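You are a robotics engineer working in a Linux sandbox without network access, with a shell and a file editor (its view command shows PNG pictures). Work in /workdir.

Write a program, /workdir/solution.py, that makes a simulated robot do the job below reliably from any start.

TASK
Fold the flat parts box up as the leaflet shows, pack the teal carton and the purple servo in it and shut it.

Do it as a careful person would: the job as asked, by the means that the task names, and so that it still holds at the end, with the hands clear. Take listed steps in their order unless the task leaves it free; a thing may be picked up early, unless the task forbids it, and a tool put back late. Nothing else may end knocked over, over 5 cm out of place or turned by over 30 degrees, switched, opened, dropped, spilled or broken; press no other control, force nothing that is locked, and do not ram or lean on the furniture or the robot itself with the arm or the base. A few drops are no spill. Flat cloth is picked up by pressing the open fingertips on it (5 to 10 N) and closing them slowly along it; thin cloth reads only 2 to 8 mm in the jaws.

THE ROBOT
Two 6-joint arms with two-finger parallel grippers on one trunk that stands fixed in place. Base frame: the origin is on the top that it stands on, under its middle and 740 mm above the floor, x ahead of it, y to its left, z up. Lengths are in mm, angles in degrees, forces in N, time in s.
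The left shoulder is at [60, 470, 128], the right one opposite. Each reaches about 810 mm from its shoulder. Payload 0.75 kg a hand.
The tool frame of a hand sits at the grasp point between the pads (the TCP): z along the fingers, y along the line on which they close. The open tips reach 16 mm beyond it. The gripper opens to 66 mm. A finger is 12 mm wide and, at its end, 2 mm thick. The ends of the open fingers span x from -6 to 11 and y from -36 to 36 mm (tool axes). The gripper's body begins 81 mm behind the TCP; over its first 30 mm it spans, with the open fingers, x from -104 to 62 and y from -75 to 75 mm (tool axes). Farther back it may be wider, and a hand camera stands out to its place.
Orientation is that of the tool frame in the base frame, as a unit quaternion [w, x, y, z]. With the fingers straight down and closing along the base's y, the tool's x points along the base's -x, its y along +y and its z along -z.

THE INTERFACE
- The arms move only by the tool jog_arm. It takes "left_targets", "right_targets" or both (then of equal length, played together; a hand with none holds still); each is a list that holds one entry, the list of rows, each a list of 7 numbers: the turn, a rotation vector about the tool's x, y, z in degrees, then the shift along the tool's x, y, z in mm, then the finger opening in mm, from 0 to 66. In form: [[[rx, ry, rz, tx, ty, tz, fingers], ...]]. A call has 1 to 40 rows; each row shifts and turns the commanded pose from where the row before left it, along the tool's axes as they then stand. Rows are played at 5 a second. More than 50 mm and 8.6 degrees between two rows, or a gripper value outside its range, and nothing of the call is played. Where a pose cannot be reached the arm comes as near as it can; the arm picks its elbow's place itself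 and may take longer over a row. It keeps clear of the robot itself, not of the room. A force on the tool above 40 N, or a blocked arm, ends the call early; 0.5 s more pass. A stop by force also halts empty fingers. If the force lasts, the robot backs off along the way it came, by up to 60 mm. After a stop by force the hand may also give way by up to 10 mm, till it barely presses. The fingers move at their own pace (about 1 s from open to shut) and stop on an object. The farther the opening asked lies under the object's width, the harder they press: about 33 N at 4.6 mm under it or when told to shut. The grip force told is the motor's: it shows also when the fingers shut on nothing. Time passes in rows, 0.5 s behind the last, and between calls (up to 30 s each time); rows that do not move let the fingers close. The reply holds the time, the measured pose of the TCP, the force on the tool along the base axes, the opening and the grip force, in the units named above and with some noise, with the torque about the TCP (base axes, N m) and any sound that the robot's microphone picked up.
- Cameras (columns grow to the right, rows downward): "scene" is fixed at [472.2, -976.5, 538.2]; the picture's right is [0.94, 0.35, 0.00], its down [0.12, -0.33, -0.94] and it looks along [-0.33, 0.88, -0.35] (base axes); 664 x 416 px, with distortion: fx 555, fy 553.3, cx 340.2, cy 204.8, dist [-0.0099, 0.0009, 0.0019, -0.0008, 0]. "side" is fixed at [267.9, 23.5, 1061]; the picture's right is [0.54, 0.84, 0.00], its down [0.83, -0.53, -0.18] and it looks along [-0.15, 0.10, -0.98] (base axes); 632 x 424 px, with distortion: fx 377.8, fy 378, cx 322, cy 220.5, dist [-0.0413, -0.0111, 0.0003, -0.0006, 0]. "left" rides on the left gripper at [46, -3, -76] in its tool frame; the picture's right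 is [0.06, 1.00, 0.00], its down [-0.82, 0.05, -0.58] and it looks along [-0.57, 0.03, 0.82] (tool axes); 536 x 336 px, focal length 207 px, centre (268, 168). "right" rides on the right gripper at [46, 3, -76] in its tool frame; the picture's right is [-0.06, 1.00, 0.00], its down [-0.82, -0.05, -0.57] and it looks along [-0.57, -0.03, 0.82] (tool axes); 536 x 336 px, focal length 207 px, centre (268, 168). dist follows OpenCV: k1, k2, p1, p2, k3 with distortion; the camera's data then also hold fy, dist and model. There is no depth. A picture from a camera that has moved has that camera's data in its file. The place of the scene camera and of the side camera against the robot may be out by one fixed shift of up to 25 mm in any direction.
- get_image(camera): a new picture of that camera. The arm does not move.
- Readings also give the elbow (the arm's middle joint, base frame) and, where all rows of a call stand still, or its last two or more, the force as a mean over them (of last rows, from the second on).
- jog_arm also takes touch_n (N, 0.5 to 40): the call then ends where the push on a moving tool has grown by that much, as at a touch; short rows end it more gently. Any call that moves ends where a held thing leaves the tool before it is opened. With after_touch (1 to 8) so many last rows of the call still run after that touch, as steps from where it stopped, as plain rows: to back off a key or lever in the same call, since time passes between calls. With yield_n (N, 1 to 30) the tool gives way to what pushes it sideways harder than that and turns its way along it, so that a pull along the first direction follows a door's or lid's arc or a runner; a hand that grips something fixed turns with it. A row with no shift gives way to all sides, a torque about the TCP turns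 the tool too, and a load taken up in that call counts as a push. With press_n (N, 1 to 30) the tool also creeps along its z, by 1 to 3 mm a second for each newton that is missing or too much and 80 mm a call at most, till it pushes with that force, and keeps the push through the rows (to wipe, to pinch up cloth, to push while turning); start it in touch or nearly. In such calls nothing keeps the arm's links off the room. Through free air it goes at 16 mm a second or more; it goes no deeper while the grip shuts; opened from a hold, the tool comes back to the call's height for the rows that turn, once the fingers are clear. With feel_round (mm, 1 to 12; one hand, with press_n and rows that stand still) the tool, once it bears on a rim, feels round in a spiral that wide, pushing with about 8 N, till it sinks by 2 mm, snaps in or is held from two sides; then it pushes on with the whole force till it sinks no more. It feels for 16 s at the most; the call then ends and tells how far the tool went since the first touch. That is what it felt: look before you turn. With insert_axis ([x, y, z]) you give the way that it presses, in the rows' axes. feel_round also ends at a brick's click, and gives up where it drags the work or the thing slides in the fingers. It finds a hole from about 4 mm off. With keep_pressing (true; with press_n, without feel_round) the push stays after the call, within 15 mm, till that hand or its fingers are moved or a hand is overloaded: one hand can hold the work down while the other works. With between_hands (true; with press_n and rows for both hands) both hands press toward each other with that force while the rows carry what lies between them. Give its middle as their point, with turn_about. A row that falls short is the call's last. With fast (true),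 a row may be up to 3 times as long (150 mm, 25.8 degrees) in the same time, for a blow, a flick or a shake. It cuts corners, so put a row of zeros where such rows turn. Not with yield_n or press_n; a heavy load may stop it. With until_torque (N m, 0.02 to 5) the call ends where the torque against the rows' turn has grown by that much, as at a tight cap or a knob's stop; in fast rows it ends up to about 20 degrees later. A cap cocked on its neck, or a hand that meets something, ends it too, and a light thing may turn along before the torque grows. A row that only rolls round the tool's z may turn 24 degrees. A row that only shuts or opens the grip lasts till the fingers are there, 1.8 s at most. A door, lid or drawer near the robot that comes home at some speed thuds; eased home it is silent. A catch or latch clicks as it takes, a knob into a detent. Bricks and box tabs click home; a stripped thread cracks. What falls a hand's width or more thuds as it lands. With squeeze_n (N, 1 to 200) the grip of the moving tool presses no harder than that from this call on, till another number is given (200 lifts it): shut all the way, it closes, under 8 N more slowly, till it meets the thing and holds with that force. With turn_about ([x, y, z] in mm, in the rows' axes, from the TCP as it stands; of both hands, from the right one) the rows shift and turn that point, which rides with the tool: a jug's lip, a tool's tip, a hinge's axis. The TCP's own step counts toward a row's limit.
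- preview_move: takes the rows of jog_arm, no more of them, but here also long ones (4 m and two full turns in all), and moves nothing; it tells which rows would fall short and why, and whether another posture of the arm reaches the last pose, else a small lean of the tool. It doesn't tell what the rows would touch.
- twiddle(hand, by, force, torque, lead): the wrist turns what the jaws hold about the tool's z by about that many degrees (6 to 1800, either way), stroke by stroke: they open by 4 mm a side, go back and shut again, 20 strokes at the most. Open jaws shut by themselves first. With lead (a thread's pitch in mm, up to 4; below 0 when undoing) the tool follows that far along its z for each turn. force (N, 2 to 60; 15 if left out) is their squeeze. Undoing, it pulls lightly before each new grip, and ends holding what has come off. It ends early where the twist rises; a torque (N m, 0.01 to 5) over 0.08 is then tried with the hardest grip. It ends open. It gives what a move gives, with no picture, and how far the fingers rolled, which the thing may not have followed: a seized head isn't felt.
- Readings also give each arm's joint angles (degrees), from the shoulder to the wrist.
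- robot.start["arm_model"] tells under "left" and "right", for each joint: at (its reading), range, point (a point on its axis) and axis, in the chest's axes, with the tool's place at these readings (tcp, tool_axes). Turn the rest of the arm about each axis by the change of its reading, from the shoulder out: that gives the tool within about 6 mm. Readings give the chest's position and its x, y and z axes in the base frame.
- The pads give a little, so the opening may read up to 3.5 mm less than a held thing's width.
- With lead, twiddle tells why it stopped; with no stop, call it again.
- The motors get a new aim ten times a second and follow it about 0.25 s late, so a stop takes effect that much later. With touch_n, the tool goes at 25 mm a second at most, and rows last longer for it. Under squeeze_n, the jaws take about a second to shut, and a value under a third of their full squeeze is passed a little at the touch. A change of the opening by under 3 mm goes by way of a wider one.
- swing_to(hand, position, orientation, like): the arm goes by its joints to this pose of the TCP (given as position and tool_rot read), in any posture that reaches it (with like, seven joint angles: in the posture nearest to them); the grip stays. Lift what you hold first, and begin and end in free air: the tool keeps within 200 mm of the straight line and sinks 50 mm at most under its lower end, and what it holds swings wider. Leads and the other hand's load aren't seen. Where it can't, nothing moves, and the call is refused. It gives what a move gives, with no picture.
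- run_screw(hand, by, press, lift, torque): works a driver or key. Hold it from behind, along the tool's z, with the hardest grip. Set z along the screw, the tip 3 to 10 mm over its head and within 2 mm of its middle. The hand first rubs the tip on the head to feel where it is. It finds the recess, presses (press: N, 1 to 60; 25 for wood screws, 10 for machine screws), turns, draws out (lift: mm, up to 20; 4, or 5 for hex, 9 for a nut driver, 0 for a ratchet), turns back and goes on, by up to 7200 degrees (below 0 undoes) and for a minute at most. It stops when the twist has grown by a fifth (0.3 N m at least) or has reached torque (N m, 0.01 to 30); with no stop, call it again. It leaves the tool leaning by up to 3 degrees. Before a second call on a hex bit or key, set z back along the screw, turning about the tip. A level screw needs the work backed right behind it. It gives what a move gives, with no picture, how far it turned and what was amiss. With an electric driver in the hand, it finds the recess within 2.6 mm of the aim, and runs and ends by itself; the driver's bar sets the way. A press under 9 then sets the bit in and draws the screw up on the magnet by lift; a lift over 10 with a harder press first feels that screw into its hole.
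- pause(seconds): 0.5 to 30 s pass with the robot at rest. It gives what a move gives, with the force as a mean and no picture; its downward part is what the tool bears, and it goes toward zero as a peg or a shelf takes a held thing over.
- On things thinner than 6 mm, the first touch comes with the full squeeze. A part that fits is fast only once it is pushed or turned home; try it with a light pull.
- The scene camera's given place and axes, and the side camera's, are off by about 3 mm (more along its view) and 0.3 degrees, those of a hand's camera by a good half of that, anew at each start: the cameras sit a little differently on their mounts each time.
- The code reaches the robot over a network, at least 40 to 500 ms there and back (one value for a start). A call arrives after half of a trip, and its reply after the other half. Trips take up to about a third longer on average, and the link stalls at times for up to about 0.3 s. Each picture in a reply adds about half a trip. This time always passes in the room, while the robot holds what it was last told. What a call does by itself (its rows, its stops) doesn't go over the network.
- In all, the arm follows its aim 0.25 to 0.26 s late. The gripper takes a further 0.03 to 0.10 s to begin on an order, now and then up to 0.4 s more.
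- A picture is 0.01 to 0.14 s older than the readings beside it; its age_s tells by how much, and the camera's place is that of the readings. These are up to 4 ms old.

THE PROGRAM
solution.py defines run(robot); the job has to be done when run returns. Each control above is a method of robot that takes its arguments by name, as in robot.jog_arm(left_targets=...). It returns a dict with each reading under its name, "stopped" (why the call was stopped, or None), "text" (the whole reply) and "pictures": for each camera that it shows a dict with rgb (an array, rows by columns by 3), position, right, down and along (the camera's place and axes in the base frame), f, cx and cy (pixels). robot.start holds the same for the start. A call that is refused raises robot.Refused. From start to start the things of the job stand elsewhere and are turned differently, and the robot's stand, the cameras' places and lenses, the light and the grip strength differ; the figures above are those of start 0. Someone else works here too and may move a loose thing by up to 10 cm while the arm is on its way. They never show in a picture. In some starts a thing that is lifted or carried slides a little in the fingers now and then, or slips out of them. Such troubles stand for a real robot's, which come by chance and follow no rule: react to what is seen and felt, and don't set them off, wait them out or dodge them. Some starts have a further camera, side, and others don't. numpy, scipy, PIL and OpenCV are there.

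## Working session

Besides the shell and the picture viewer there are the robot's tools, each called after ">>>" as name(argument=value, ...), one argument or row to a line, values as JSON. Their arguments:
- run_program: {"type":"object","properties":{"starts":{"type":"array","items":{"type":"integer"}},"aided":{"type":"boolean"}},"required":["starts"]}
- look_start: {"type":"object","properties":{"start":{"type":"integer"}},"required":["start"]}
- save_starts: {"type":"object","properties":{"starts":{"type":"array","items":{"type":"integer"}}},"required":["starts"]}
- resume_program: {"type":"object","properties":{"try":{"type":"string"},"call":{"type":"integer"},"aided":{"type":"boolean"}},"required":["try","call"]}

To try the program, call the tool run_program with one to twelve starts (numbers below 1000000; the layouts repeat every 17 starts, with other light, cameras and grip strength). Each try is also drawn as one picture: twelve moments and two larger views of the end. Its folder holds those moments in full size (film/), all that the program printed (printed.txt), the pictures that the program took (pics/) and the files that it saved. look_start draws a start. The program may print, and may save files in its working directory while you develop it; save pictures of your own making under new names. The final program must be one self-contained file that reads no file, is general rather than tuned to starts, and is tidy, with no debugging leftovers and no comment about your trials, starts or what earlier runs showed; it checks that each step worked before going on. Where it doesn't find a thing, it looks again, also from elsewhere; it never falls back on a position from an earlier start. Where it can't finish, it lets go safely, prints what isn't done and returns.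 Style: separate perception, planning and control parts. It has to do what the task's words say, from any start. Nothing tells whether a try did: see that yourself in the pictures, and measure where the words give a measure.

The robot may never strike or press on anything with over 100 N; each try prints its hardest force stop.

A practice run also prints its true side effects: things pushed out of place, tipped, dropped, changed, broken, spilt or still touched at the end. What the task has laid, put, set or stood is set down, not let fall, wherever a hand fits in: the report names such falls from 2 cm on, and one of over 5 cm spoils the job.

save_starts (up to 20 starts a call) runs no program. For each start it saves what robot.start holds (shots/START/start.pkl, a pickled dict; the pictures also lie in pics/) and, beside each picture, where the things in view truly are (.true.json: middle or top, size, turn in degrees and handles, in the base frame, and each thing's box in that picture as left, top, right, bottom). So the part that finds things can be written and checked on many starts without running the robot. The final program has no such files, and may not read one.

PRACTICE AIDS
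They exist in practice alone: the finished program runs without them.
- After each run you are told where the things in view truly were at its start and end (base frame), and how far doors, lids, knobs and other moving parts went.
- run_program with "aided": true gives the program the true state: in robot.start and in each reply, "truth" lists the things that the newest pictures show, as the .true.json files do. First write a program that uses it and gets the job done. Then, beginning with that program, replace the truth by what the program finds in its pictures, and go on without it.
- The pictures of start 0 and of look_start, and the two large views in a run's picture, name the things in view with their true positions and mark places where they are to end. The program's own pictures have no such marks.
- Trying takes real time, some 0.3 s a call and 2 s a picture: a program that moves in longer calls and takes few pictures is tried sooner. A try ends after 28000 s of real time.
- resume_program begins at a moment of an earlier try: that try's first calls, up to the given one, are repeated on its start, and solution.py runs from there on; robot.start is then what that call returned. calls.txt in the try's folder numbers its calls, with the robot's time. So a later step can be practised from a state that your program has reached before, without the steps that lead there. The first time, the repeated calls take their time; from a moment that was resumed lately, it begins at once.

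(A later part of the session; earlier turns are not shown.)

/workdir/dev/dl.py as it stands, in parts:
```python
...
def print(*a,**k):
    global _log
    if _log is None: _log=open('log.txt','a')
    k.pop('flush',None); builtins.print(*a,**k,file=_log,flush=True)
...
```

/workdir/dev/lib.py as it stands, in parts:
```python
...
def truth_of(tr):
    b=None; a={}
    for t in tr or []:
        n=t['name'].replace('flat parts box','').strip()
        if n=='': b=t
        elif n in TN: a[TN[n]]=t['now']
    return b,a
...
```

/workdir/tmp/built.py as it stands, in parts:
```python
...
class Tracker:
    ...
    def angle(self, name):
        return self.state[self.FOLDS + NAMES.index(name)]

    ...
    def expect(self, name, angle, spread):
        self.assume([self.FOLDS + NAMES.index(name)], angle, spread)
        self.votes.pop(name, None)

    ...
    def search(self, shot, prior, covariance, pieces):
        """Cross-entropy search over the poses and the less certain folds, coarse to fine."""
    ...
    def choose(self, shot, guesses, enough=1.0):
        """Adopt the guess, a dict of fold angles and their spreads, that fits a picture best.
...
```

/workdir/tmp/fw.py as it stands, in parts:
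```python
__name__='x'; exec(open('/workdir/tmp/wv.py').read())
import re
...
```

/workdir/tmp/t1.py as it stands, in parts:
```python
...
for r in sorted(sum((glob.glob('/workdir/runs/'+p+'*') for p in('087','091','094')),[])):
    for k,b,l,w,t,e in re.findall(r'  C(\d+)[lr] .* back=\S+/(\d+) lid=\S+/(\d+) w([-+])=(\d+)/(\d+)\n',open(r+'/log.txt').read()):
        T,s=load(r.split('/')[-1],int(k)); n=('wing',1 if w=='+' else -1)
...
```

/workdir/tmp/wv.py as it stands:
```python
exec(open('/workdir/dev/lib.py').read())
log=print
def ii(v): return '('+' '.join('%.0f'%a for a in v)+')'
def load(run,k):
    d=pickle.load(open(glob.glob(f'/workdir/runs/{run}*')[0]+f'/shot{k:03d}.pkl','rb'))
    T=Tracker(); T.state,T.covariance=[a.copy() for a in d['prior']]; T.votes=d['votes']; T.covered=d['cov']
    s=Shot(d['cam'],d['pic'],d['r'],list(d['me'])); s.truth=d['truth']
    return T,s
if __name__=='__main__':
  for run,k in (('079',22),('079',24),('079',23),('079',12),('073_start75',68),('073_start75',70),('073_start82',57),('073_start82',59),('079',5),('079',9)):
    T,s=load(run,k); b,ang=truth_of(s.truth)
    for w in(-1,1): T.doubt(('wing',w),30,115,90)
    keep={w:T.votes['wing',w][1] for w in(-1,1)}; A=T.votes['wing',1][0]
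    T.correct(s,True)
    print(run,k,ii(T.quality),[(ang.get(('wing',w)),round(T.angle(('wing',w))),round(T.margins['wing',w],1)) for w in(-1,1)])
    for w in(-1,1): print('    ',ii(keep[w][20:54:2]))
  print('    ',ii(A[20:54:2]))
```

```bash
cd /workdir && W=200 N=30 dev/C 097_start168 pack | grep -v -E "spot|touch|set down" | cut -c1-170; W=200 N=22 dev/C 097_start171 pack | grep -v -E "spot|touch|set down" | cut -c1-170; for r in runs/09[1457]_start*; do r=$(basename $r); echo -n "${r/_start/ } "; dev/K $r bend_flap 6 2>/dev/null | grep -E "^ (ba|tw)" | head -4 | sed -E 's/ F\(.*//; s/^ [a-z]+[0-9]+//' | tr '\n' '|'; echo; done
```

```text
# 097_start168
== pack call 436 t821
 L63l 40/75 (176 -22 181) T(175 -28 -179) back=41/49 lid~24 w-~98
 L64l 56/108 (176 -22 181) T(175 -27 -179) back=41/49
 L67l 20/37 (175 -24 180) T(175 -27 -179) e+-~97 back=41/49 lid=41/24 w-=101/98 w+~94
 L68l 26/47 (174 -25 180) T(175 -31 -179) back=41/49 lid=41/24
== bend_flap call 477 t892
 L69l 101/196 (175 -24 179) T(175 -31 -179) back~49 lid=41/25 w+=98/94
 >back_u2129 t907 back=49 lid=44 flap=2 w-=100 w+=98 (0 138 48) F(4 8 0) g35/0 lean(0 51) T(175 -30 2 -179 0)
 L70l 38/91 (175 -25 180) T(175 -30 -179) e+-~97 lid=44/25 w+~94
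 >twist_2168 t920 back=45 lid=33 flap=1 w-=100 (1 161 208) F(3 -12 -1) g66/0 lean(-3 -39) T(176 -18 2 -179 0)
 >twist_2171 t924 back=38 lid=42 flap=48 w-=100 (3 127 202) F(-6 23 4) g2/32 lean(-3 -37) T(173 -11 2 -179 0)
 >twist_2175 t934 back=38 lid=5 flap=142 w-=100 (-6 158 192) F(1 -12 8) g2/32 lean(-2 -78) T(174 2 18 178 11)
 L71l 94/182 (168 10 180) T(166 8 -180) lid=9/23 flap=78/84[5] w+=97/95
 L72l 73/144 (165 9 180) T(166 8 -180) inner=99/103 back~45 lid=6/45 flap=78/84
 choose [('(87 190)', '(43 43)')]
 C73l (165 9 180) T(166 8 -180) back=-99/43 lid=6/43 w-=100/110 w+=97/104
 L74l 45/102 (163 8 179) T(166 8 -180) front=90/85 top=81/85 inner=99/103 lid=6/45 flap=78/84 w-=100/110[2] w+=97/105[2]
 lid agreement 0.41
 >survey2076 t969 lid=6 flap=78 w-=100 w+=97 (-2 -38 216) F(2 -7 -2) g65/0 lean(-1 -38) T(166 8 2 -180 0)
 L75l 23/46 (160 6 179) T(166 8 -180) front=90/85 top=81/85 inner=99/103 lid=6/45 flap=78/84
# 097_start171
== pack call 449 t750
 L64l 50/94 (172 -30 184) T(174 -33 -177) back=38/36 lid=38/42 w-~97 w+=100/96
 L65l 62/121 (171 -31 184) T(173 -32 -178) lid~42 w+=100/96
 L68l 24/42 (171 -32 184) T(173 -32 -178) w-=102/97 w+~96
 L69l 28/49 (171 -32 183) T(173 -33 -178) w-=102/97
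== bend_flap call 490 t812
 L70l 106/229 (171 -30 183) T(173 -33 -178) inner=96/102 lid=37/42 w+=100/98
 >back_u2129 t825 back=39 lid=37 flap=-2 w-=102 w+=100 (2 146 40) F(4 6 3) g35/0 lean(-0 51) T(173 -33 2 -178 0)
 L71l 63/132 (171 -30 183) T(173 -33 -178) inner=96/103 lid=37/42
 >twist_2168 t836 back=40 lid=33 flap=-2 w-=102 w+=100 (1 159 198) F(-0 4 6) g66/0 lean(-7 -35) T(173 -32 2 -178 0)
 >twist_2171 t839 back=40 lid=33 flap=-2 w-=102 w+=100 (3 135 195) F(-5 26 5) g0/26 lean(-7 -33) T(173 -32 2 -178 0)
 SNAG the flap is not in the fingers
091 127  b40 l48 f-2 (1 146 46)| b40 l48 f-2 (0 138 211)| b43 l52 f26 (2 129 194)| b14 l65 f107 (-4 166 177)|
091 129  b40 l41 f-8 (-0 150 44)| b41 l41 f-8 (-2 160 206)| b33 l54 f42 (-2 133 198)| b29 l38 f124 (-4 167 177)|
091 131  b40 l44 f-1 (0 147 47)| b40 l44 f-1 (2 149 212)| b42 l52 f29 (0 133 194)| b30 l45 f114 (-0 167 180)|
091 132 
091 133  b43 l41 f-9 (-1 148 47)| b44 l41 f-9 (-1 154 209)| b40 l47 f33 (-3 134 200)| b29 l46 f112 (-3 164 178)|
091 134  b40 l49 f2 (1 147 44)| b41 l49 f2 (1 144 210)| b39 l50 f36 (0 137 196)| b39 l34 f119 (-5 170 181)|
091 135  b36 l39 f-12 (1 151 44)| b34 l40 f-12 (-2 177 207)| b20 l50 f-12 (4 138 196)|
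091 136  b50 l50 f1 (-1 131 58)| b51 l50 f1 (0 99 223)| b50 l48 f26 (-1 94 208)| b29 l44 f114 (10 155 196)|
094 137  b47 l42 f3 (1 146 45)| b48 l42 f3 (-1 145 205)| b46 l45 f30 (1 132 192)| b38 l34 f122 (0 168 180)|
094 138  b45 l44 f-10 (1 142 52)| b45 l43 f-10 (-4 149 214)| b36 l56 f34 (1 131 196)| b27 l48 f113 (-3 165 187)|
094 139  b42 l42 f-2 (0 146 49)| b44 l42 f-2 (-1 158 211)| b41 l49 f32 (0 130 196)| b18 l54 f113 (-2 165 186)|
094 140  b38 l45 f1 (-0 148 45)| b38 l45 f1 (1 157 203)| b38 l58 f23 (2 132 189)| b44 l32 f114 (4 169 192)|
094 141  b32 l57 f-10 (-0 148 42)| b33 l57 f-10 (0 137 205)| b28 l64 f31 (-0 128 189)| b13 l60 f111 (2 170 175)|
094 142  b43 l46 f-4 (-1 144 46)| b44 l46 f-4 (-0 129 212)| b42 l53 f28 (-2 123 195)| b25 l50 f111 (6 165 179)|
094 143  b33 l40 f2 (1 155 39)| b33 l40 f2 (0 181 195)| b37 l53 f36 (1 138 190)| b16 l63 f111 (-1 173 169)|
094 144  b40 l44 f2 (-0 148 45)| b40 l44 f2 (2 147 207)| b38 l55 f30 (2 134 191)| b11 l67 f104 (-3 168 177)|
095 145  b40 l53 f-4 (1 143 38)| b40 l53 f-4 (-0 129 209)| b38 l58 f30 (1 123 196)| b43 l32 f124 (-1 172 176)|
095 146  b43 l42 f-6 (1 143 43)| b44 l42 f-6 (1 153 208)| b38 l50 f30 (0 132 195)| b25 l48 f113 (1 167 182)|
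095 147 
095 148  b42 l40 f-6 (-0 138 48)| b42 l40 f-6 (0 154 212)| b34 l58 f26 (1 128 200)| b31 l43 f116 (-1 161 184)|
095 149  b40 l49 (2 143 39)| b41 l49 f-8 (-1 135 210)| b38 l54 f28 (-0 125 193)| b39 l36 f116 (-0 168 181)|
095 150  b38 l42 f-8 (0 146 40)| b38 l42 f-8 (1 164 204)| b38 l54 f30 (-2 133 194)| b41 l38 f109 (0 168 189)|
095 151  b45 l44 f3 (1 145 42)| b44 l34 f2 (0 168 204)| b36 l45 f47 (1 132 193)| b41 l28 f119 (-8 164 181)|
095 152  b36 l45 f0 (2 146 37)| b36 l45 f0 (-0 165 204)| b34 l56 f33 (0 134 191)| b41 l36 f114 (-4 167 182)|
097 165 
097 166  b41 l46 f-0 (0 142 44)| b42 l46 f-0 (-1 151 209)| b39 l50 f33 (1 131 197)| b41 l36 f112 (-0 166 187)|
097 167  b43 l43 f-10 (-1 140 47)| b44 l37 f-10 (-0 161 202)| b38 l46 f40 (-1 129 202)| b34 l37 f115 (1 161 184)|
097 168  b49 l44 f2 (0 138 48)| b45 l33 f1 (1 161 208)| b38 l42 f48 (3 127 202)| b38 l5 f142 (-6 158 192)|
097 169  b37 l56 f-2 (1 142 42)| b37 l56 f-2 (0 126 212)| b34 l60 f27 (1 119 194)| b30 l41 f115 (-13 165 187)|
097 171  b39 l37 f-2 (2 146 40)| b40 l33 f-2 (1 159 198)| b40 l33 f-2 (3 135 195)|
```

```bash
cd /workdir && nproc; cat > tmp/lv2.py <<'E'
__name__='x'; exec(open('/workdir/tmp/wv.py').read())
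import re,subprocess,os
from multiprocessing import Pool
log=lambda *a:None
def job(d):
    txt=open(d+'/log.txt').read()
    if '== bend_flap' not in txt: return None
    r=os.path.basename(d)
    a=txt.split('== pack')[0]; ks=[int(k) for k in re.findall(r'^ *[CL](\d+)[lr]',a,re.M)][-2:]
    b=txt.split('== bend_flap')[1]; m=re.search(r'^ *L(\d+)[lr]',b,re.M); k=int(m.group(1)); ks+=[k,k+1]
    out=[]
    for k in ks:
        try: T,s=load(r,k)
        except Exception as e: out.append(None); continue
        _,ang=truth_of(s.truth)
        if 'back' not in ang or 'lid' not in ang: out.append(None); continue
        b0,l0=T.angle('back'),T.angle('lid')
        T.expect('flap',T.angle('flap'),4)
        T.choose(s,[{'back':(b,3),'lid':(sl-b,4)} for b in (33,41,49) for sl in (72,81,90,99)])
        out.append((b0-ang['back'],b0+l0-ang['back']-ang['lid'],T.angle('back')-ang['back'],T.angle('back')+T.angle('lid')-ang['back']-ang['lid']))
    return r,out
ds=sorted(glob.glob('/workdir/runs/09[1457]_start*'))
import sys
res=[job(d) for d in ds[int(sys.argv[1])::int(sys.argv[2])]]
for x in res:
    if x: print(x[0].replace('_start',' '),'prior',x[1][3] and ii(x[1][3][:2]),'|',' '.join(ii(o[2:]) if o else '-' for o in x[1]))
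E
export OMP_NUM_THREADS=1 OPENBLAS_NUM_THREADS=1; time (for i in 0 1 2 3; do python3 tmp/lv2.py $i 4 > tmp/lv2_$i.txt 2>&1 & done; wait); cat tmp/lv2_?.txt | sort
```

```text
2
091 127 prior (-3 -4) | - - - (10 -1)
091 129 prior (-5 -3) | - - (-2 -1) (8 -1)
091 131 prior (-1 -4) | - - - (-7 -2)
091 133 prior (-4 -5) | - - (1 -5) (5 -1)
091 134 prior (-5 -7) | - - - (4 -3)
091 135 prior (-1 -1) | - - - (1 -0)
091 136 prior (2 -7) | (-6 -0) - (-2 -5) (-1 -1)
094 137 prior (-10 -7) | (-3 -3) - (-4 -2) (-1 -3)
094 138 prior (0 -7) | - - - (8 2)
094 139 prior (-1 -7) | - - - (-5 -2)
094 140 prior (-1 -4) | - - - (6 -1)
094 141 prior (-0 -5) | (-6 -0) - (-4 -1) (14 1)
094 142 prior (-6 -3) | - - (-0 -4) (4 -2)
094 143 prior (-3 1) | - - - (-0 -1)
094 144 prior (-4 -2) | - - - (8 -1)
095 145 prior (-7 -3) | - - - (6 1)
095 146 prior (-4 -7) | - - - (9 -2)
095 148 prior (5 -6) | - - - (-8 -1)
095 149 prior (-4 -4) | (-7 -2) - (-6 -4) (5 1)
095 150 prior (-0 -3) | (-2 -2) - (-5 -1) (6 -1)
095 151 prior (-6 -16) | - - - (6 -1)
095 152 prior (-0 -3) | - - - (1 2)
097 166 prior (-1 -8) | - - - (8 -2)
097 167 prior (1 -12) | - - (-1 -1) (-4 0)
097 168 prior (-0 -20) | - - - (2 -0)
097 169 prior (0 -4) | (-1 -2) - (3 -4) (12 1)
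097 171 prior (-4 1) | (2 -5) - (-5 3) (7 1)
real	1m14.491s
user	2m18.004s
sys	0m0.730s
```

```bash
cd /workdir && wc -l src/*.py && cat src/s_lid.py
```

```text
    92 src/a_geometry.py
   106 src/b_model.py
   464 src/c_tracker.py
    79 src/d_items.py
   227 src/m_control.py
   223 src/p_plan.py
   226 src/q_pack.py
   415 src/r_fold.py
   505 src/s_lid.py
    42 src/t_job.py
  2379 total


MIDDLE = (170, 25)  # the station where both hands reach the lid


class Closing(Bench):
    """Back wall, wings, flap and lid."""

    def on_front_wall(self, hand, z, opening, frame=None):
        return self.at((0, -78, z), self.across(hand), opening, frame=frame)

    def fetch_tray(self, hand, height):
        """Grip the tray by its front wall and bring it to the middle of the table."""
        arms, station = self.arms, self.station(*MIDDLE)
        self.hover(hand, lambda: self.on_front_wall(hand, 115, OPEN), height=height)
        arms.settle(hand, self.on_front_wall(hand, 80, 36))
        arms.follow(hand, [self.on_front_wall(hand, 27, 36)], step=15)
        arms.move(hand, [Pose(None, 0), STILL])
        self.dev(hand)
        if not 4 < arms.opening(hand) < 16 or self.tip(hand)[2] > 45:
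            arms.move(hand, [Pose(None, 36), STILL])
            raise Snag("the fingers missed the front wall")
        arms.follow(hand, [self.on_front_wall(hand, 28, 0, station)] * 2, step=15)
        self.tracker.place_box(*station.origin[:2], heading(station.axes[:, 0]), 6, 3)

    def tray_is_centred(self, slack=1.0):
        station = self.station(*MIDDLE)
        x, y, _ = station.origin - self.tracker.box().origin
        return max(abs(self.askew(station)) / 7, abs(x) / 16, abs(y) / 22) < slack

    def centre_tray(self, attempt):
        self.fetch_tray(self.far, 130)
        self.arms.move(self.far, [Pose(None, 36), STILL])
        self.arms.lift(self.far, 130, OPEN)
        self.survey_lid()
        return attempt > 0 or self.tray_is_centred()

    def rock_tray(self, attempt):
        """Rock the tray back by its front wall, so that the table creases the back wall."""
        hand, arms, tracker = self.near, self.arms, self.tracker

        def tipped(angle):
            axes = turn(-angle * X)
            tray = self.station(*MIDDLE).carry(Frame(axes, WALL_Y * Y - axes @ (WALL_Y * Y)))
            return self.on_front_wall(hand, 26, 0, tray)

        self.fetch_tray(hand, 200 if attempt else 115)
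        arms.move(hand, [tipped(a) for a in range(7, 85, 7)], step=20)
        self.dev(hand)
        arms.wait(10)
        arms.move(hand, [tipped(a) for a in range(70, 9, -10)], step=25)
        arms.move(hand, [tipped(0), STILL], step=6)
        arms.move(hand, [Pose(None, 36), STILL])
        arms.lift(hand, 150, OPEN)
        tracker.loosen_box(8, 3)
        tracker.expect("lid", 3, 3)
        tracker.doubt("back", -2, 60, 22)
        self.hover(hand, lambda: self.at((0, 60, 190), self.across(hand), OPEN))
        tracker.expect("back", tracker.angle("back"), 3)
        return tracker.angle("back") > 7

    def tip_tray(self):
        self.arms.travel(self.far, self.overview(self.far, 200, 275, 180))
        self.let_go(self.near)
        self.insist(self.near, "the back wall does not rise", self.rock_tray)

    def hold_floor(self):
        if self.is_packed(CARTON):
            self.hold(self.far, 32 * self.lane, -50, self.axes(self.far, 0, -4), opening=46, newtons=22)
        else:
            self.hold(self.far, 0, -8, self.across(self.far, -10), opening=60, newtons=24)

    def on_flap(self, hand, back, lid, flap, opening=0, y=316, lean=None, x=0, skew=0):
        """A grip on the flap's free edge. With `lean`, the hand leans so instead of along the flap."""
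        flap = flap if lean is None else 90 - lean - back - lid
        axes = self.across(hand, 90) @ turn(skew * Y)
        return self.riding("flap", (x, y, 1.5), axes, opening, {"back": back, "lid": lid, "flap": flap})

    def check_flap_grip(self, hand):
        if self.arms.opening(hand) < 1:
            self.arms.move(hand, [Pose(None, OPEN), STILL])
            raise Snag("the flap is not in the fingers")

    def steer_lid(self, attempt):
        """Take the lid by its flap and steer it: first the lid's crease, then the back wall."""
        hand, arms, tracker = self.near, self.arms, self.tracker

        def reach_for(short):
            angle = min(90, lean + self.slope())
            tool = self.riding("flap", (x, 318, 1.5), self.across(hand, angle), OPEN, {"flap": 0}).frame
            deeper = np.clip(tool(Z * TIP)[2] - 16, 0, 23 * (1 - sin(angle)))
            return Pose(Frame(tool.axes, tool((deeper - short) * Z)), OPEN)

        def over_crease():
            tool = reach_for(0).frame
            bent = folded(tracker.angle("back"), tracker.angle("lid"), y=318, lean=min(lean, 90 - self.slope()))
            return Pose(Frame(tool.axes, vec(*bent.frame.origin[:2], tool.origin[2])))

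        def folded(back, lid, flap=0, **options):
            return self.on_flap(hand, back, lid, flap, x=x, **options)

        x, lean = 0, 24
        self.hover(hand, lambda: reach_for(75), height=280 if attempt else 250)
        for x, lean in ((0, 24), (25 * self.lane, 22), (45 * self.lane, 18), (54 * self.lane, 14), (56 * self.lane, 8)):
            if arms.reaches(hand, [reach_for(55), reach_for(-8)]):
                break
        log('   flap grip', x, lean)
        arms.settle(hand, reach_for(55), tolerance=5)
        arms.move(hand, [reach_for(0), over_crease(), Pose(None, 0), STILL], step=15)
        self.dev(hand)
        self.check_flap_grip(hand)
        depth = np.interp(self.slope(), (25, 60), (303, 314))
        arms.move(hand, [folded(*folds, y=depth) for folds in ((22, 45), (16, 75), (10, 98))] + [STILL] * 15, step=12)
        self.dev(hand)
        self.check_flap_grip(hand)
        arms.move(hand, [folded(*folds, y=314, lean=-8) for folds in ((35, 62), (60, 40), (80, 28), (93, 21))]
                  + [STILL] * 20, step=12)
        self.dev(hand)
        self.check_flap_grip(hand)
        arms.wait(6)
        arms.move(hand, [folded(70, 32, lean=-8), folded(46, 44, 8), Pose(None, OPEN), STILL,
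                         folded(46, 44, opening=OPEN, y=375), STILL], step=15)
        tracker.loosen_box(4, 2)
        tracker.expect("back", 47, 3)
        tracker.doubt("lid", -20, 75, 38)
        tracker.expect("flap", 0, 3)
        return 28 < self.measure(hand, "lid") < 49 and tracker.agreement > 0.3

    def raise_lid(self, attempt):
        if attempt:
            self.review_lid()
            if self.lid_stands():
                return True
        if self.far not in self.arms.pressing:
            self.hold_floor()
        return self.steer_lid(attempt)

    def raise_back_wall(self):
        self.arms.travel(self.near, self.at((0, 270, 260), self.across(self.near, 15), OPEN), height=260)
        self.insist(self.near, "the lid does not rise", self.raise_lid, attempts=4, height=300)

    def by_wing(self, s, angle, depth, y, opening=OPEN, lead=0.0):
        """Fingers that point down the raised lid, this far out on a wing folded by `angle`."""
        way, facing = (vec(s * cos(a), 0, sin(a)) for a in (angle, angle + lead))
        axes = np.column_stack([-facing, np.cross(Y, facing), -Y])
        return self.riding("lid", vec(s * WING_X, y, BOARD / 2) + depth * way, axes, opening, {})

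    def over_wing(self, s):
        return self.by_wing(s, 70, 43, 345)

    def sight_wing(self, s, likely):
        """After work on a wing, find it and the lid again from above."""
        tracker, name = self.tracker, ("wing", s)
        back, lid = tracker.angle("back"), tracker.angle("lid")
        self.arms.move(self.near, [self.over_wing(s), STILL], step=20)
        tracker.loosen_box(4, 2)
        tracker.expect("flap", tracker.angle("flap"), 4)
        tracker.doubt(name, 0, 110, likely)
        folds = [(back + sag, lid - sag + tilt) for sag in (-8, -1, 6) for tilt in (-4, 4)]
        tracker.choose(self.arms.shot(self.near), [{"back": (b, 3), "lid": (a, 3)} for b, a in folds])
        tracker.expect(name, likely if name in tracker.votes else tracker.angle(name), 4)

    def twist_wing(self, s):
        """Grip the wing and turn it about its crease."""
        hand, arms, start = self.near, self.arms, self.tracker.angle(("wing", s))

        def grip(angle, opening, y=255, lead=0.0):
            return self.by_wing(s, angle, 43, y, opening, lead)

        arms.move(hand, [grip(start, OPEN, 340)], free=True)
        arms.settle(hand, grip(start, 50, 300), tolerance=4)
        arms.follow(hand, [grip(start, 50)], step=15)
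        arms.move(hand, [Pose(None, 0), STILL])
        arms.move(hand, [grip(a, 0, lead=a / 7) for a in range(16, 122, 15) if a > start] + [STILL] * 4, step=12)
        self.dev(hand)
        arms.move(hand, [grip(a, 0) for a in (110, 95, 80, 70)] + [Pose(None, 26), STILL, grip(70, 26, 330)], step=15)
        self.sight_wing(s, 68)

    def hem_wing(self, s, gap):
        """Take lid and wing between the fingers and pinch their crease nearly flat."""
        hand, arms = self.near, self.arms
        start = np.clip(self.tracker.angle(("wing", s)), 65, 90)

        def jaws(angle, depth, opening=OPEN, y=259):
            """Any deeper, and the gripper's body would catch the flap's edge."""
            return self.by_wing(s, 90 + angle / 2, depth, y, opening)

        arms.settle(hand, jaws(start, -22, y=352), tolerance=4)
        arms.move(hand, [jaws(start, -22, y=300), jaws(start, -14), jaws(start, 6)], step=15)
        arms.follow(hand, [jaws(start + 10, 22), jaws(105, 29, 56), jaws(125, 33, 40), jaws(145, 35, 27),
                           jaws(160, 36, gap)], most=(10, 6, 10))
        arms.move(hand, [Pose(None, gap)] + [STILL] * 12)
        self.dev(hand)
        arms.move(hand, [jaws(135, 32, 44), STILL, jaws(105, 20), jaws(90, -10), jaws(90, -16, y=350)], step=15)
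        self.sight_wing(s, 96)

    def slope(self):
        return self.tracker.angle("back") + self.tracker.angle("lid")

    def lid_stands(self, least=64):
        return self.slope() > least and self.tracker.angle("back") > 26

    def fold_wing(self, s):
        name = ("wing", s)
        for gap in (10, 8):
            self.hover(self.near, lambda: self.over_wing(s), height=280)
            if self.tracker.angle(name) < 45:
                self.twist_wing(s)
            if self.tracker.angle(name) >= 45:
                self.hem_wing(s, gap)
            if not 45 <= self.tracker.angle(name) < 88:
                return

    def watching(self):
        """A pose from which the far hand sees the whole box from the front."""
        return self.at((0, -135, 165), self.axes(self.far, 0, -40), OPEN)

    def survey_lid(self):
        """Measure back wall, lid and wings anew, from the front and from above."""
        hand, tracker = self.far, self.tracker
        wings = {("wing", s): tracker.angle(("wing", s)) for s in (-1, 1)}

        def try_all_folds(enough):
            for name, before in wings.items():
                tracker.doubt(name, -3, 110, before)
            guesses = [{name: (tracker.angle(name), 2.5) for name in ("back", "lid")}]
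            guesses += [{"back": (back, 4), "lid": (lid, 4)} for back in range(4, 90, 12)
                        for lid in (range(-10, 56, 13) if back < 55 else range(42, 70, 13))]
            tracker.choose(self.arms.shot(hand), guesses, enough=enough)

        tracker.loosen_box(14, 3)
        with tracker.ignoring("back"):
            self.hover(hand, self.watching)
        tracker.loosen_box(5, 1.5)
        tracker.expect("flap", tracker.angle("flap"), 5)
        try_all_folds(enough=0.42)
        self.hover(hand, lambda: self.at((0, -35, 215), self.axes(hand, 0, -42), OPEN))
        log('   lid agreement', round(tracker.lid_agreement, 2))
        if tracker.lid_agreement < 0.33:
            try_all_folds(enough=1.0)
        for name, before in wings.items():
            hidden = self.slope() > 120
            tracker.expect(name, before if hidden else min(tracker.angle(name), before + 2), 3)
        self.dev(hand)
        if self.slope() < -5 or tracker.lid_agreement < 0.15:
            raise Snag("the lid is not to be seen")

    def behind_lid(self, y, z):
        return self.at((0, y, z), self.across(self.near, 30), OPEN)

    def review_lid(self):
        """Take both hands off, measure the lid and put the tray back if it has been shoved."""
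        self.arms.travel(self.near, self.behind_lid(200, 250), height=290)
        self.let_go(self.far)
        self.survey_lid()
        if not self.tray_is_centred():
            self.insist(self.far, "the tray cannot be put straight", self.centre_tray)

    def at_hinge(self, back, lid, gap=0.0, up=0.0):
        """The lower finger ready behind the back wall, the upper one on the lid. It is so near
        the hinge that the lid does not tip yet, and the wings pass over the back ears."""
        tip = self.on_panel("lid", (0, LID_Y + 19, 0), back=back, lid=lid) + (0, gap, up)
        return self.at(tip, self.across(self.near, np.interp(back, (50, 76), (51, 58))), 35, -Y)

    def behind_hinge(self, gap, up):
        return self.at_hinge(min(self.tracker.angle("back"), 54), self.tracker.angle("lid"), gap, up)

    def work_wings(self, attempt):
        if not self.lid_stands(73):
            self.insist(self.near, "the lid does not rise", self.raise_lid, height=300)
        try:
            for s in self.splayed_wings(87):
                if self.far not in self.arms.pressing:
                    self.hold_floor()
                self.fold_wing(s)
        except Snag:
            self.arms.lift(self.near, 300, OPEN)
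        self.review_lid()
        return self.lid_stands(73 - 2 * attempt) and not self.splayed_wings(87 - 2 * attempt)

    def fold_wings(self):
        """Fold both wings so far that they will come down between the sides."""
        self.insist(self.near, "the wings of the lid do not stay folded", self.work_wings, attempts=5, height=300)

    def splayed_wings(self, least):
        return [s for s in (-1, 1) if self.tracker.angle(("wing", s)) < least]

    def back_up_hinge(self):
        hand, arms = self.near, self.arms
        self.tracker.loosen_folds(2)
        self.hover(self.far, self.watching)
        _, y, z = np.maximum(self.on_panel("flap", (0, FLAP_EDGE, 0), flap=-20), (0, 120, 160))
        arms.move(hand, [self.at((0, y + 35, z + up), self.across(hand, lean), 36, -Y) for up, lean in ((35, 30), (-45, 40))],
                  step=15)
        arms.move(hand, [self.behind_hinge(45, 55), self.behind_hinge(25, 2)], step=15)
        arms.follow(hand, [self.behind_hinge(8, 0), self.behind_hinge(0, 0)], most=(6, 6, 8))
        self.dev(hand)

    def yaw_towards_far_arm(self):
        """By so much the box is turned into the far arm's plane, where its wrist would lie straight."""
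        return self.askew(self.station(*MIDDLE)) * self.lane

    def measure_flap(self, likely):
        tracker = self.tracker
        tracker.loosen_folds(2)
        tracker.doubt("flap", -15, 88, likely)
        self.arms.travel(self.far, self.watching(), height=200)
        self.measure(self.far, "flap")
        if tracker.margins.pop("flap", 0) < 0.5:
            tracker.expect("flap", likely, 5)
        self.flap_rest = tracker.angle("flap")

    def twist_flap(self, slope):
        """Grip the flap from the front and turn it down, while the lid leans back to this slope."""
        hand, arms, tracker = self.far, self.arms, self.tracker
        self.hover(hand, lambda: self.at((0, -40, 230), self.across(hand, -45), OPEN), height=200)
        back, lid, start = (tracker.angle(name) for name in ("back", "lid", "flap"))
        skew, upright = np.clip(self.yaw_towards_far_arm() + 3, 0, 12), max(lid, 84 - back)
        pointing, back = back + lid + start, min(back, 54)

        def reach_for(y, short, lower=0):
            axes = self.across(hand, pointing + lean) @ turn(skew * Y)
            tool = self.riding("flap", (0, y, 1.5), axes, OPEN, {}).frame
            return Pose(Frame(tool.axes, tool(-short * Z) - lower * Z), OPEN)

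        def folded(*folds, **options):
            """A little high, so that the hand does not push the back wall down."""
            tool = self.on_flap(hand, back, *folds, skew=skew, **options).frame
            return Pose(Frame(tool.axes, tool.origin + 7 * Z), 0)

        for lean in -np.clip(pointing - 90, (38, 43, 48), 75):
            if arms.reaches(hand, [reach_for(322, 60), reach_for(316, -4)]):
                break
        arms.move(hand, [reach_for(322, 60), STILL], step=20)
        arms.follow(hand, [reach_for(322, 32), reach_for(316, 0, np.interp(pointing, (78, 95), (9, 0)))], step=12)
        self.dev(hand)
        arms.follow(hand, [folded(upright, 0, y=312, lean=lean)], step=5)
        arms.move(hand, [STILL])
        self.dev(hand)
        self.check_flap_grip(hand)
        way = np.linspace((upright, lean), (slope - back, -105), 6)
        arms.follow(hand, [folded(led_back, 0, y=312, lean=leaning) for led_back, leaning in way[1:]], step=10)
        self.dev(hand)
        arms.wait(6)
        lid = min(lid, 88 - back)
        arms.follow(hand, [folded(lid - less, flap, y=312) for less, flap in ((8, 95), (2, 68))], step=12)
        away = arms.goal(hand).axes @ Z * -60
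        arms.move(hand, [Pose(None, 46), STILL, arms.shifted(hand, away)], step=12)
        tracker.state[:3] -= tracker.box().axes @ Y * 15
        tracker.loosen_box(16, 3)

    def release_hinge(self):
        self.hinge_held = False
        if self.tip(self.near)[2] < 110:
            self.arms.move(self.near, [self.arms.shifted(self.near, self.tracker.box().axes @ vec(0, 70, 25))], step=8)

    def free_lid(self):
        """Let the lid spring up and find out how it stands."""
        tracker = self.tracker
        self.release_hinge()
        self.arms.move(self.near, [self.behind_lid(215, 170), self.behind_lid(215, 250), STILL], step=20, free=True)
        tracker.expect("back", 45, 5)
        tracker.expect("lid", 45, 5)
        with tracker.ignoring("flap"):
            self.review_lid()
            if not self.lid_stands():
                self.insist(self.near, "the lid does not rise", self.raise_lid, height=300)
                self.review_lid()
        self.measure_flap(min(tracker.angle("flap"), 60))

    def fold_flap(self, attempt):
        if attempt:
            self.free_lid()
        self.back_up_hinge()
        if self.flap_rest < 62:
            self.twist_flap(66 - 3 * attempt)
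            self.measure_flap(64)
        seen = self.tracker.agreement > 0.3 and self.tracker.lid_agreement > 0.2
        in_place = seen and (attempt > 1 or self.tray_is_centred(1.3))
        return in_place and self.flap_rest > 57 - 4 * attempt

    def bend_flap(self):
        self.insist(self.far, "the lid's flap is not folded", self.fold_flap, attempts=4, height=260)

    def front_finger(self, y, z):
        """Low and from the front; turned so that the far wrist does not come to lie straight."""
        turned = np.clip(self.yaw_towards_far_arm(), 0, 10) * self.lane
        return self.at((-14 * self.lane, y, z), turn(turned * Z) @ self.axes(self.far, 0, -42), 44)

    def right_back_wall(self):
        """The far hand stops the tray; the near one rights the back wall and tips the lid."""
        hand, arms, tracker = self.near, self.arms, self.tracker
        arms.settle(self.far, self.front_finger(-112, 85), tolerance=4)
        arms.follow(self.far, [self.front_finger(-101, 52), self.front_finger(-91, 47), self.front_finger(-87, 46)], step=10)
        way = np.linspace(min(tracker.angle("back") + 12, 55), 76, 3)
        arms.follow(hand, [self.at_hinge(back, 52) for back in way], most=(6, 8, 8))
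        self.dev(hand)
        for _ in range(3):
            rest = self.tip(hand, Y)[1] - 69
            if rest < 9 or arms.move(hand, [arms.shifted(hand, tracker.box().axes @ Y * -rest)], step=2, touch_n=16):
                break
        self.dev(hand)
        log('   front finger', ii(self.tip(self.far)))
        tracker.state[:3] += tracker.box().axes @ Y * np.clip(self.tip(self.far)[1] + 87.5, -10, 10)
        tracker.covered = [name for name in NAMES if name[0] == "ear"]
        tracker.expect("back", 88, 2)
        wall = self.tip(hand, Y)[1] - 1
        arms.follow(hand, [self.at((0, wall, 48), self.across(hand, lean), opening, Y)
                           for lean, opening in ((58, 50), (54, 64), (46, 64), (39, 64))], most=(4, 5, 8))
        arms.move(self.far, [self.front_finger(-104, 58), self.front_finger(-130, 92)], step=15)
        tracker.state[:3] += tracker.box().axes @ Y * (self.tip(hand, Y)[1] - wall - 4)
        tracker.loosen_box(6, 1)
        self.hinge_held = True
        self.dev(hand)

    def lid_stays_down(self, flaps=()):
        """Take the far hand back and look how lid and flap stand. Only a flap that is tucked
        in keeps the lid so low that it hides the contents."""
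        hand, tracker = self.far, self.tracker
        self.arms.travel(hand, self.watching(), height=150)
        tracker.loosen_box(7, 1.5)
        shot = self.arms.shot(hand)
        down = not contents_show(shot, tracker.box().relative(tracker.camera(shot)))
        if down:
            folds = [(88, 79, 95), (88, 85, 92), (88, 91, 88)]
        elif self.hinge_held:
            folds = [(88, lid, flap) for lid in (42, 50, 57, 64) for flap in (self.flap_rest, *flaps)]
        else:
            return False
        tracker.choose(shot, [{"back": (back, 1.4), "lid": (lid, 3), "flap": (flap, 5)} for back, lid, flap in folds])
        self.dev(hand)
        return down

    def push_flap_in(self, attempt):
        """One finger takes the lid down while the other bends the flap in behind the front
        wall. Tells whether the lid gave way."""
        hand, arms, tracker, most = self.far, self.arms, self.tracker, (6, 4, 14)

        def astride(slope, flap, reach=32):
            folds = {"lid": max(slope, self.slope() - 2) - tracker.angle("back"), "flap": flap}
            upper = self.on_panel("lid", (0, FLAP_Y - 26, 0), **folds)
            lower = self.on_panel("flap", (0, FLAP_Y + reach, 0), **folds)
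            lean = -heading((upper - lower)[1:])
            return self.at((upper + lower) / 2, self.across(hand, lean), norm(upper - lower))

        self.hover(hand, lambda: self.at((0, -55, 185), self.across(hand, -14), OPEN), height=185)
        rest, bent = min(tracker.angle("flap"), 72), 118 + 4 * attempt
        arms.move(hand, [self.at((0, -50, 160), self.across(hand, -12), 56), STILL], step=15)
        arms.follow(hand, [astride(slope, rest) for slope in (149, 154, 156)], most)
        self.dev(hand)
        arms.follow(hand, [astride(157, 82), astride(157, 102), astride(159, bent)], most, step=4)
        self.dev(hand)
        arms.follow(hand, [astride(163, bent), astride(167, bent - 2)], most, step=4)
        self.dev(hand)
        for pose in (astride(168, 72, 28), astride(173, 20, 22)):
            if arms.force(hand)[2] < 16:
                arms.follow(hand, [pose], most, step=4)
        self.dev(hand)
        gave_way = self.tip(hand)[2] < 87
        arms.move(hand, [arms.shifted(hand, tracker.box().axes @ vec(0, -8, 30 if gave_way else 55))], step=10)
        return gave_way

    def lower_lid(self, anew=False):
        def lower(attempt):
            if attempt or anew:
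                self.free_lid()
                self.bend_flap()
            self.right_back_wall()
            return not self.lid_stays_down() and self.is_ready_to_tuck()

        self.insist(self.far, "the lid does not come down", lower)

    def is_ready_to_tuck(self):
        return self.tracker.lid_agreement > 0.2 and self.slope() > 130 and self.tracker.angle("flap") > 44

    def tuck_flap(self):
        def tuck(attempt):
            if attempt == 3 or not self.is_ready_to_tuck():
                self.lower_lid(anew=True)
            gave_way = self.push_flap_in(attempt % 3)
            return self.lid_stays_down(flaps=[36]) and self.slope() > (165 if gave_way else 169)

        self.insist(self.far, "the flap is not tucked in", tuck, attempts=5)

    def press_lid(self, attempt):
        """Press the lid home, drawing it a little forward so that the flap stays at the wall."""
        hand, arms = self.far, self.arms
        axes = self.axes(hand, 0, -25)
        arms.settle(hand, self.at((0, -54, 125), axes, 36), tolerance=4)
        arms.follow(hand, [self.at((0, y, z), axes, 36) for y, z in ((-54, 90), (-55, 78), (-57, 68), (-59, 62 - 2 * attempt))],
                    most=(6, 6, 32), step=5)
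        self.dev(hand)
        arms.wait(2)
        arms.lift(hand, 115)
        self.release_hinge()
        arms.move(self.near, [self.behind_lid(215, 170)], step=20, free=True)
        if self.lid_stays_down():
            return self.slope() > 176 - attempt / 2
        self.lower_lid(anew=True)
        self.tuck_flap()
        return False

    def shut_lid(self):
        self.insist(self.far, "the lid is not shut", self.press_lid, attempts=4)
        self.dev(self.far)
```

```bash
cd /workdir && cat src/p_plan.py
```

```text
# ======================================================================================
# Planning
# ======================================================================================


class Bench:
    """Poses and moves that all steps share. The near hand is on the lid's side of the box,
    the far hand on the side of the front wall."""

    def __init__(self, robot, reading):
        self.tracker = Tracker()
        self.arms = Arms(robot, self.tracker, reading)
        self.near, self.far = HANDS
        self.lane = 1.0  # the sign of y on the near hand's half of the table
        self.sightings = {}
        self.carried = None
        self.grip_height = 0.0  # of the near fingertips on the side that they hold
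        self.flap_rest = 0.0  # the angle to which the lid's flap springs back
        self.hinge_held = False

    # ---- poses in the box frame

    def axes(self, hand, lean_x=0.0, lean_y=0.0, roll=0.0):
        """Tool axes whose body leans towards +X and +Y; unrolled, it closes along X."""
        home = 1 if hand == self.near else -1
        upright = np.column_stack([home * Y, home * X, -Z])
        return turn([-lean_y, lean_x, 0]) @ turn(roll * Z) @ upright

    def across(self, hand, lean_y=0.0):
        """Tool axes that close along Y, with the gripper's bracket away from the mast."""
        home = 1 if hand == self.near else -1
        return self.axes(hand, 0, lean_y, 90 * home * self.lane)

    def at(self, tip, axes, opening, towards=None, frame=None):
        """The pose that has the fingertips at a point of the box frame: their middle, or
        the one finger that lies in the direction `towards`."""
        finger = 0 if towards is None else np.sign(axes[:, 1] @ towards)
        tool = Frame(axes, np.asarray(tip, float) - axes @ vec(0, finger * opening / 2, TIP))
        return Pose((frame or self.tracker.box()).carry(tool), opening)

    def view(self, hand, x, y, z=100, lean_y=0.0):
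        return lambda: self.at((x, y, z), self.axes(hand, 0, lean_y), OPEN)

    def on_panel(self, name, point, **folds):
        """Where a point of the flat blank lies in the box frame with these folds changed."""
        angles = [folds.get(each, self.tracker.angle(each)) for each in NAMES]
        return panel_frames(angles)[name](point)

    def riding(self, name, tip, axes, opening, folds):
        """A pose that rides on a panel, given in the flat blank, with these folds changed."""
        angles = [folds.get(each, self.tracker.angle(each)) for each in NAMES]
        return self.at(tip, axes, opening, frame=self.tracker.box().carry(panel_frames(angles)[name]))

    def tip(self, hand, towards=None):
        tool = self.tracker.box().relative(self.arms.tool(hand))
        finger = 0 if towards is None else np.sign(tool.axes[:, 1] @ towards)
        return tool(vec(0, finger * self.arms.opening(hand) / 2, TIP))

    def station(self, x, y):
        """A place for the box, with its lid towards the near arm."""
        return Frame(turn((90 - self.lane * 90) * Z), vec(x, self.lane * y, 0))

    def askew(self, station):
        return wrap(heading(station.axes[:, 0]) - self.tracker.state[5])

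    def overview(self, hand, x=130, y=250, z=195):
        """A pose that looks down on the hand's own half of the table."""
        side = 1 if hand == "left" else -1
        axes = turn(side * 8 * X) @ np.column_stack([side * Y, side * X, -Z])
        return self.at((x, side * y, z), axes, OPEN, frame=BASE)

    # ---- looking

    def is_packed(self, item):
        x, y, _ = self.tracker.box().inside(self.sightings[item.name].place)
        return abs(x) < 80 and abs(y) < 72

    def look(self, hand):
        held = self.arms.pressing or self.arms.asked[self.near] == 0 or self.hinge_held
        return self.tracker.correct(self.arms.shot(hand), loose=not held)

    def look_again(self, hand):
        """The box was not recognised: look from higher up and farther back."""
        back = self.tracker.box().axes @ (Y if hand == self.near else -Y)
        for _ in range(3):
            goal = self.arms.goal(hand)
            higher = self.arms.raised(hand, goal, goal.origin[2] + 45)
            self.arms.move(hand, [Pose(higher), Pose(Frame(goal.axes, higher.origin + 25 * back), OPEN), STILL],
                           free=True)
            self.tracker.loosen_folds(4)
            if self.tracker.correct(self.arms.shot(hand), loose=True):
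                return
        raise Snag("the box is not to be seen")

    def hover(self, hand, pose, height=130.0):
        """Go to a pose that depends on where the box is, until a look from there agrees."""
        lost = False
        for _ in range(4):
            aimed = pose()
            self.arms.travel(hand, aimed, height)
            if not self.look(hand) and not lost:
                lost = True
                self.look_again(hand)
            elif norm(pose().frame.origin - aimed.frame.origin) < 30:
                return
        raise Snag("the box does not stay in one place")

    def measure(self, hand, name, views=()):
        """Look from here, then from other places, until a doubted fold's angle is clear."""
        self.look(hand)
        for view in views:
            if name not in self.tracker.votes:
                break
            self.arms.travel(hand, view(), height=100)
            self.look(hand)
        self.tracker.expect(name, self.tracker.angle(name), 4 if name in self.tracker.votes else 2)
        return self.tracker.angle(name)

    def insist(self, hand, failure, step, *arguments, attempts=3, height=130.0):
        """Repeat a step, which is told the attempt's number, until it reports success."""
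        for attempt in range(attempts):
            try:
                if step(*arguments, attempt):
                    return
            except Snag as snag:
                log('  SNAG', snag)
                if attempt == attempts - 1:
                    raise Unfinished(f"{failure}: {snag}") from snag
                if self.carried:
                    self.set_down()
                self.arms.lift(hand, height, OPEN)
                self.tracker.loosen_box(8, 2)
        raise Unfinished(failure)

    # ---- holding and moving the blank

    def park(self, hand):
        """Back to the hand's own end of the box, out of the other's way."""
        home = 1 if hand == self.near else -1
        self.arms.travel(hand, self.view(hand, 0, 150 if home > 0 else -230, 150, home * 10)())

    def hold(self, hand, x, y, axes, opening, newtons):
        """Press the blank to the table and keep it so."""
        self.hover(hand, lambda: self.at((x, y, 85), axes, OPEN))
        self.arms.move(hand, [self.at((x, y, 80), axes, opening), STILL, STILL,
                              self.at((x, y, 16), axes, opening)], step=20)
        self.arms.keep_pressing(hand, newtons, 7)
        self.tracker.loosen_box(6, 1.5)

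    def let_go(self, hand):
        if self.arms.asked[hand] == 0:
            self.arms.relax(hand)
            self.arms.move(hand, [Pose(None, 40), STILL])
        self.arms.lift(hand)
        self.tracker.loosen_box(10, 2)

    def set_down(self):
        """Lower what is held until it bears, then let it go."""
        hand, arms = self.far, self.arms
        for _ in range(3):
            before = arms.tool(hand).origin[2]
            arms.press(hand, 4, [STILL] * 6, arms.downward(hand))
            if before - arms.tool(hand).origin[2] < 2.5:
                break
        log('  set down', ii(arms.tool(hand)(Z * TIP)), ii(arms.force(hand)))
        arms.relax(hand)
        arms.move(hand, [Pose(None, arms.opening(hand) + 16), STILL, arms.shifted(hand, Z * 30)], step=10)
        self.carried = None
        arms.lift(hand, 115, OPEN)

    def drag(self, hand, station, tolerance=8):
        """Pull the box to a station under the fingertips that hold it."""
        arms, newtons = self.arms, self.arms.pressing[hand]
        shift = (station.origin - self.tracker.box().origin) * [1, 1, 0]
        if norm(shift) > tolerance:
            self.tracker.state[:3] += arms.slide(hand, shift)
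            self.tracker.loosen_box(4, 2)
            arms.keep_pressing(hand, newtons, 0)

    def nudge(self, spot, shift):
        """Draw the blank along under one fingertip of the near hand; tells how far it went.
        `shift` is asked for once the hand has had a look."""
        hand, arms = self.near, self.arms

        def finger(z):
            return self.at((*spot, z), self.axes(hand, -6 * self.lane), OPEN, -self.lane * X)

        self.hover(hand, lambda: finger(90), height=90)
        wanted = shift() * [1, 1, 0]
        if norm(wanted) < 10:
            return 0 * wanted
        arms.move(hand, [finger(14)], step=20)
        arms.press(hand, 6, [STILL] * 6, arms.downward(hand))
        moved = arms.slide(hand, wanted)
        arms.lift(hand, 90)
        return moved

    def slide_box(self, station, pivot):
        """Bring one point of the blank to where it belongs at a station."""
        for _ in range(4):
            moved = self.nudge((-25 * self.lane, 35), lambda: station(pivot) - self.tracker.box()(pivot))
            self.tracker.state[:3] += moved
            self.tracker.loosen_box(min(6, norm(moved)), min(3, norm(moved)))
            if norm((station(pivot) - self.tracker.box()(pivot))[:2]) < 12:
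                return
        raise Snag("the blank does not slide to the work place")

    def square(self, station):
        """Turn the blank about the far hand's fingertips until it lies as the station does."""
        tracker, spot = self.tracker, vec(-35 * self.lane, 110, 0)
        for _ in range(3):
            if abs(self.askew(station)) < 4.5:
                return
            self.arms.keep_pressing(self.far, 7, 0)
            pivot = self.tip(self.far) * [1, 1, 0]
            moved = self.nudge(spot[:2], lambda: (station.axes - tracker.box().axes) @ (spot - pivot))
            lever = tracker.box().axes @ (spot - pivot)
            yaw = tracker.state[5] + wrap(heading(lever + moved) - heading(lever))
            tracker.place_box(*(tracker.box()(pivot) - turn(yaw * Z) @ pivot)[:2], yaw, 8, 3)
            self.hover(self.near, self.view(self.near, 0, 70), height=100)
            log('   squared', ii(tracker.state[[0, 1, 5]]), true_box())
```

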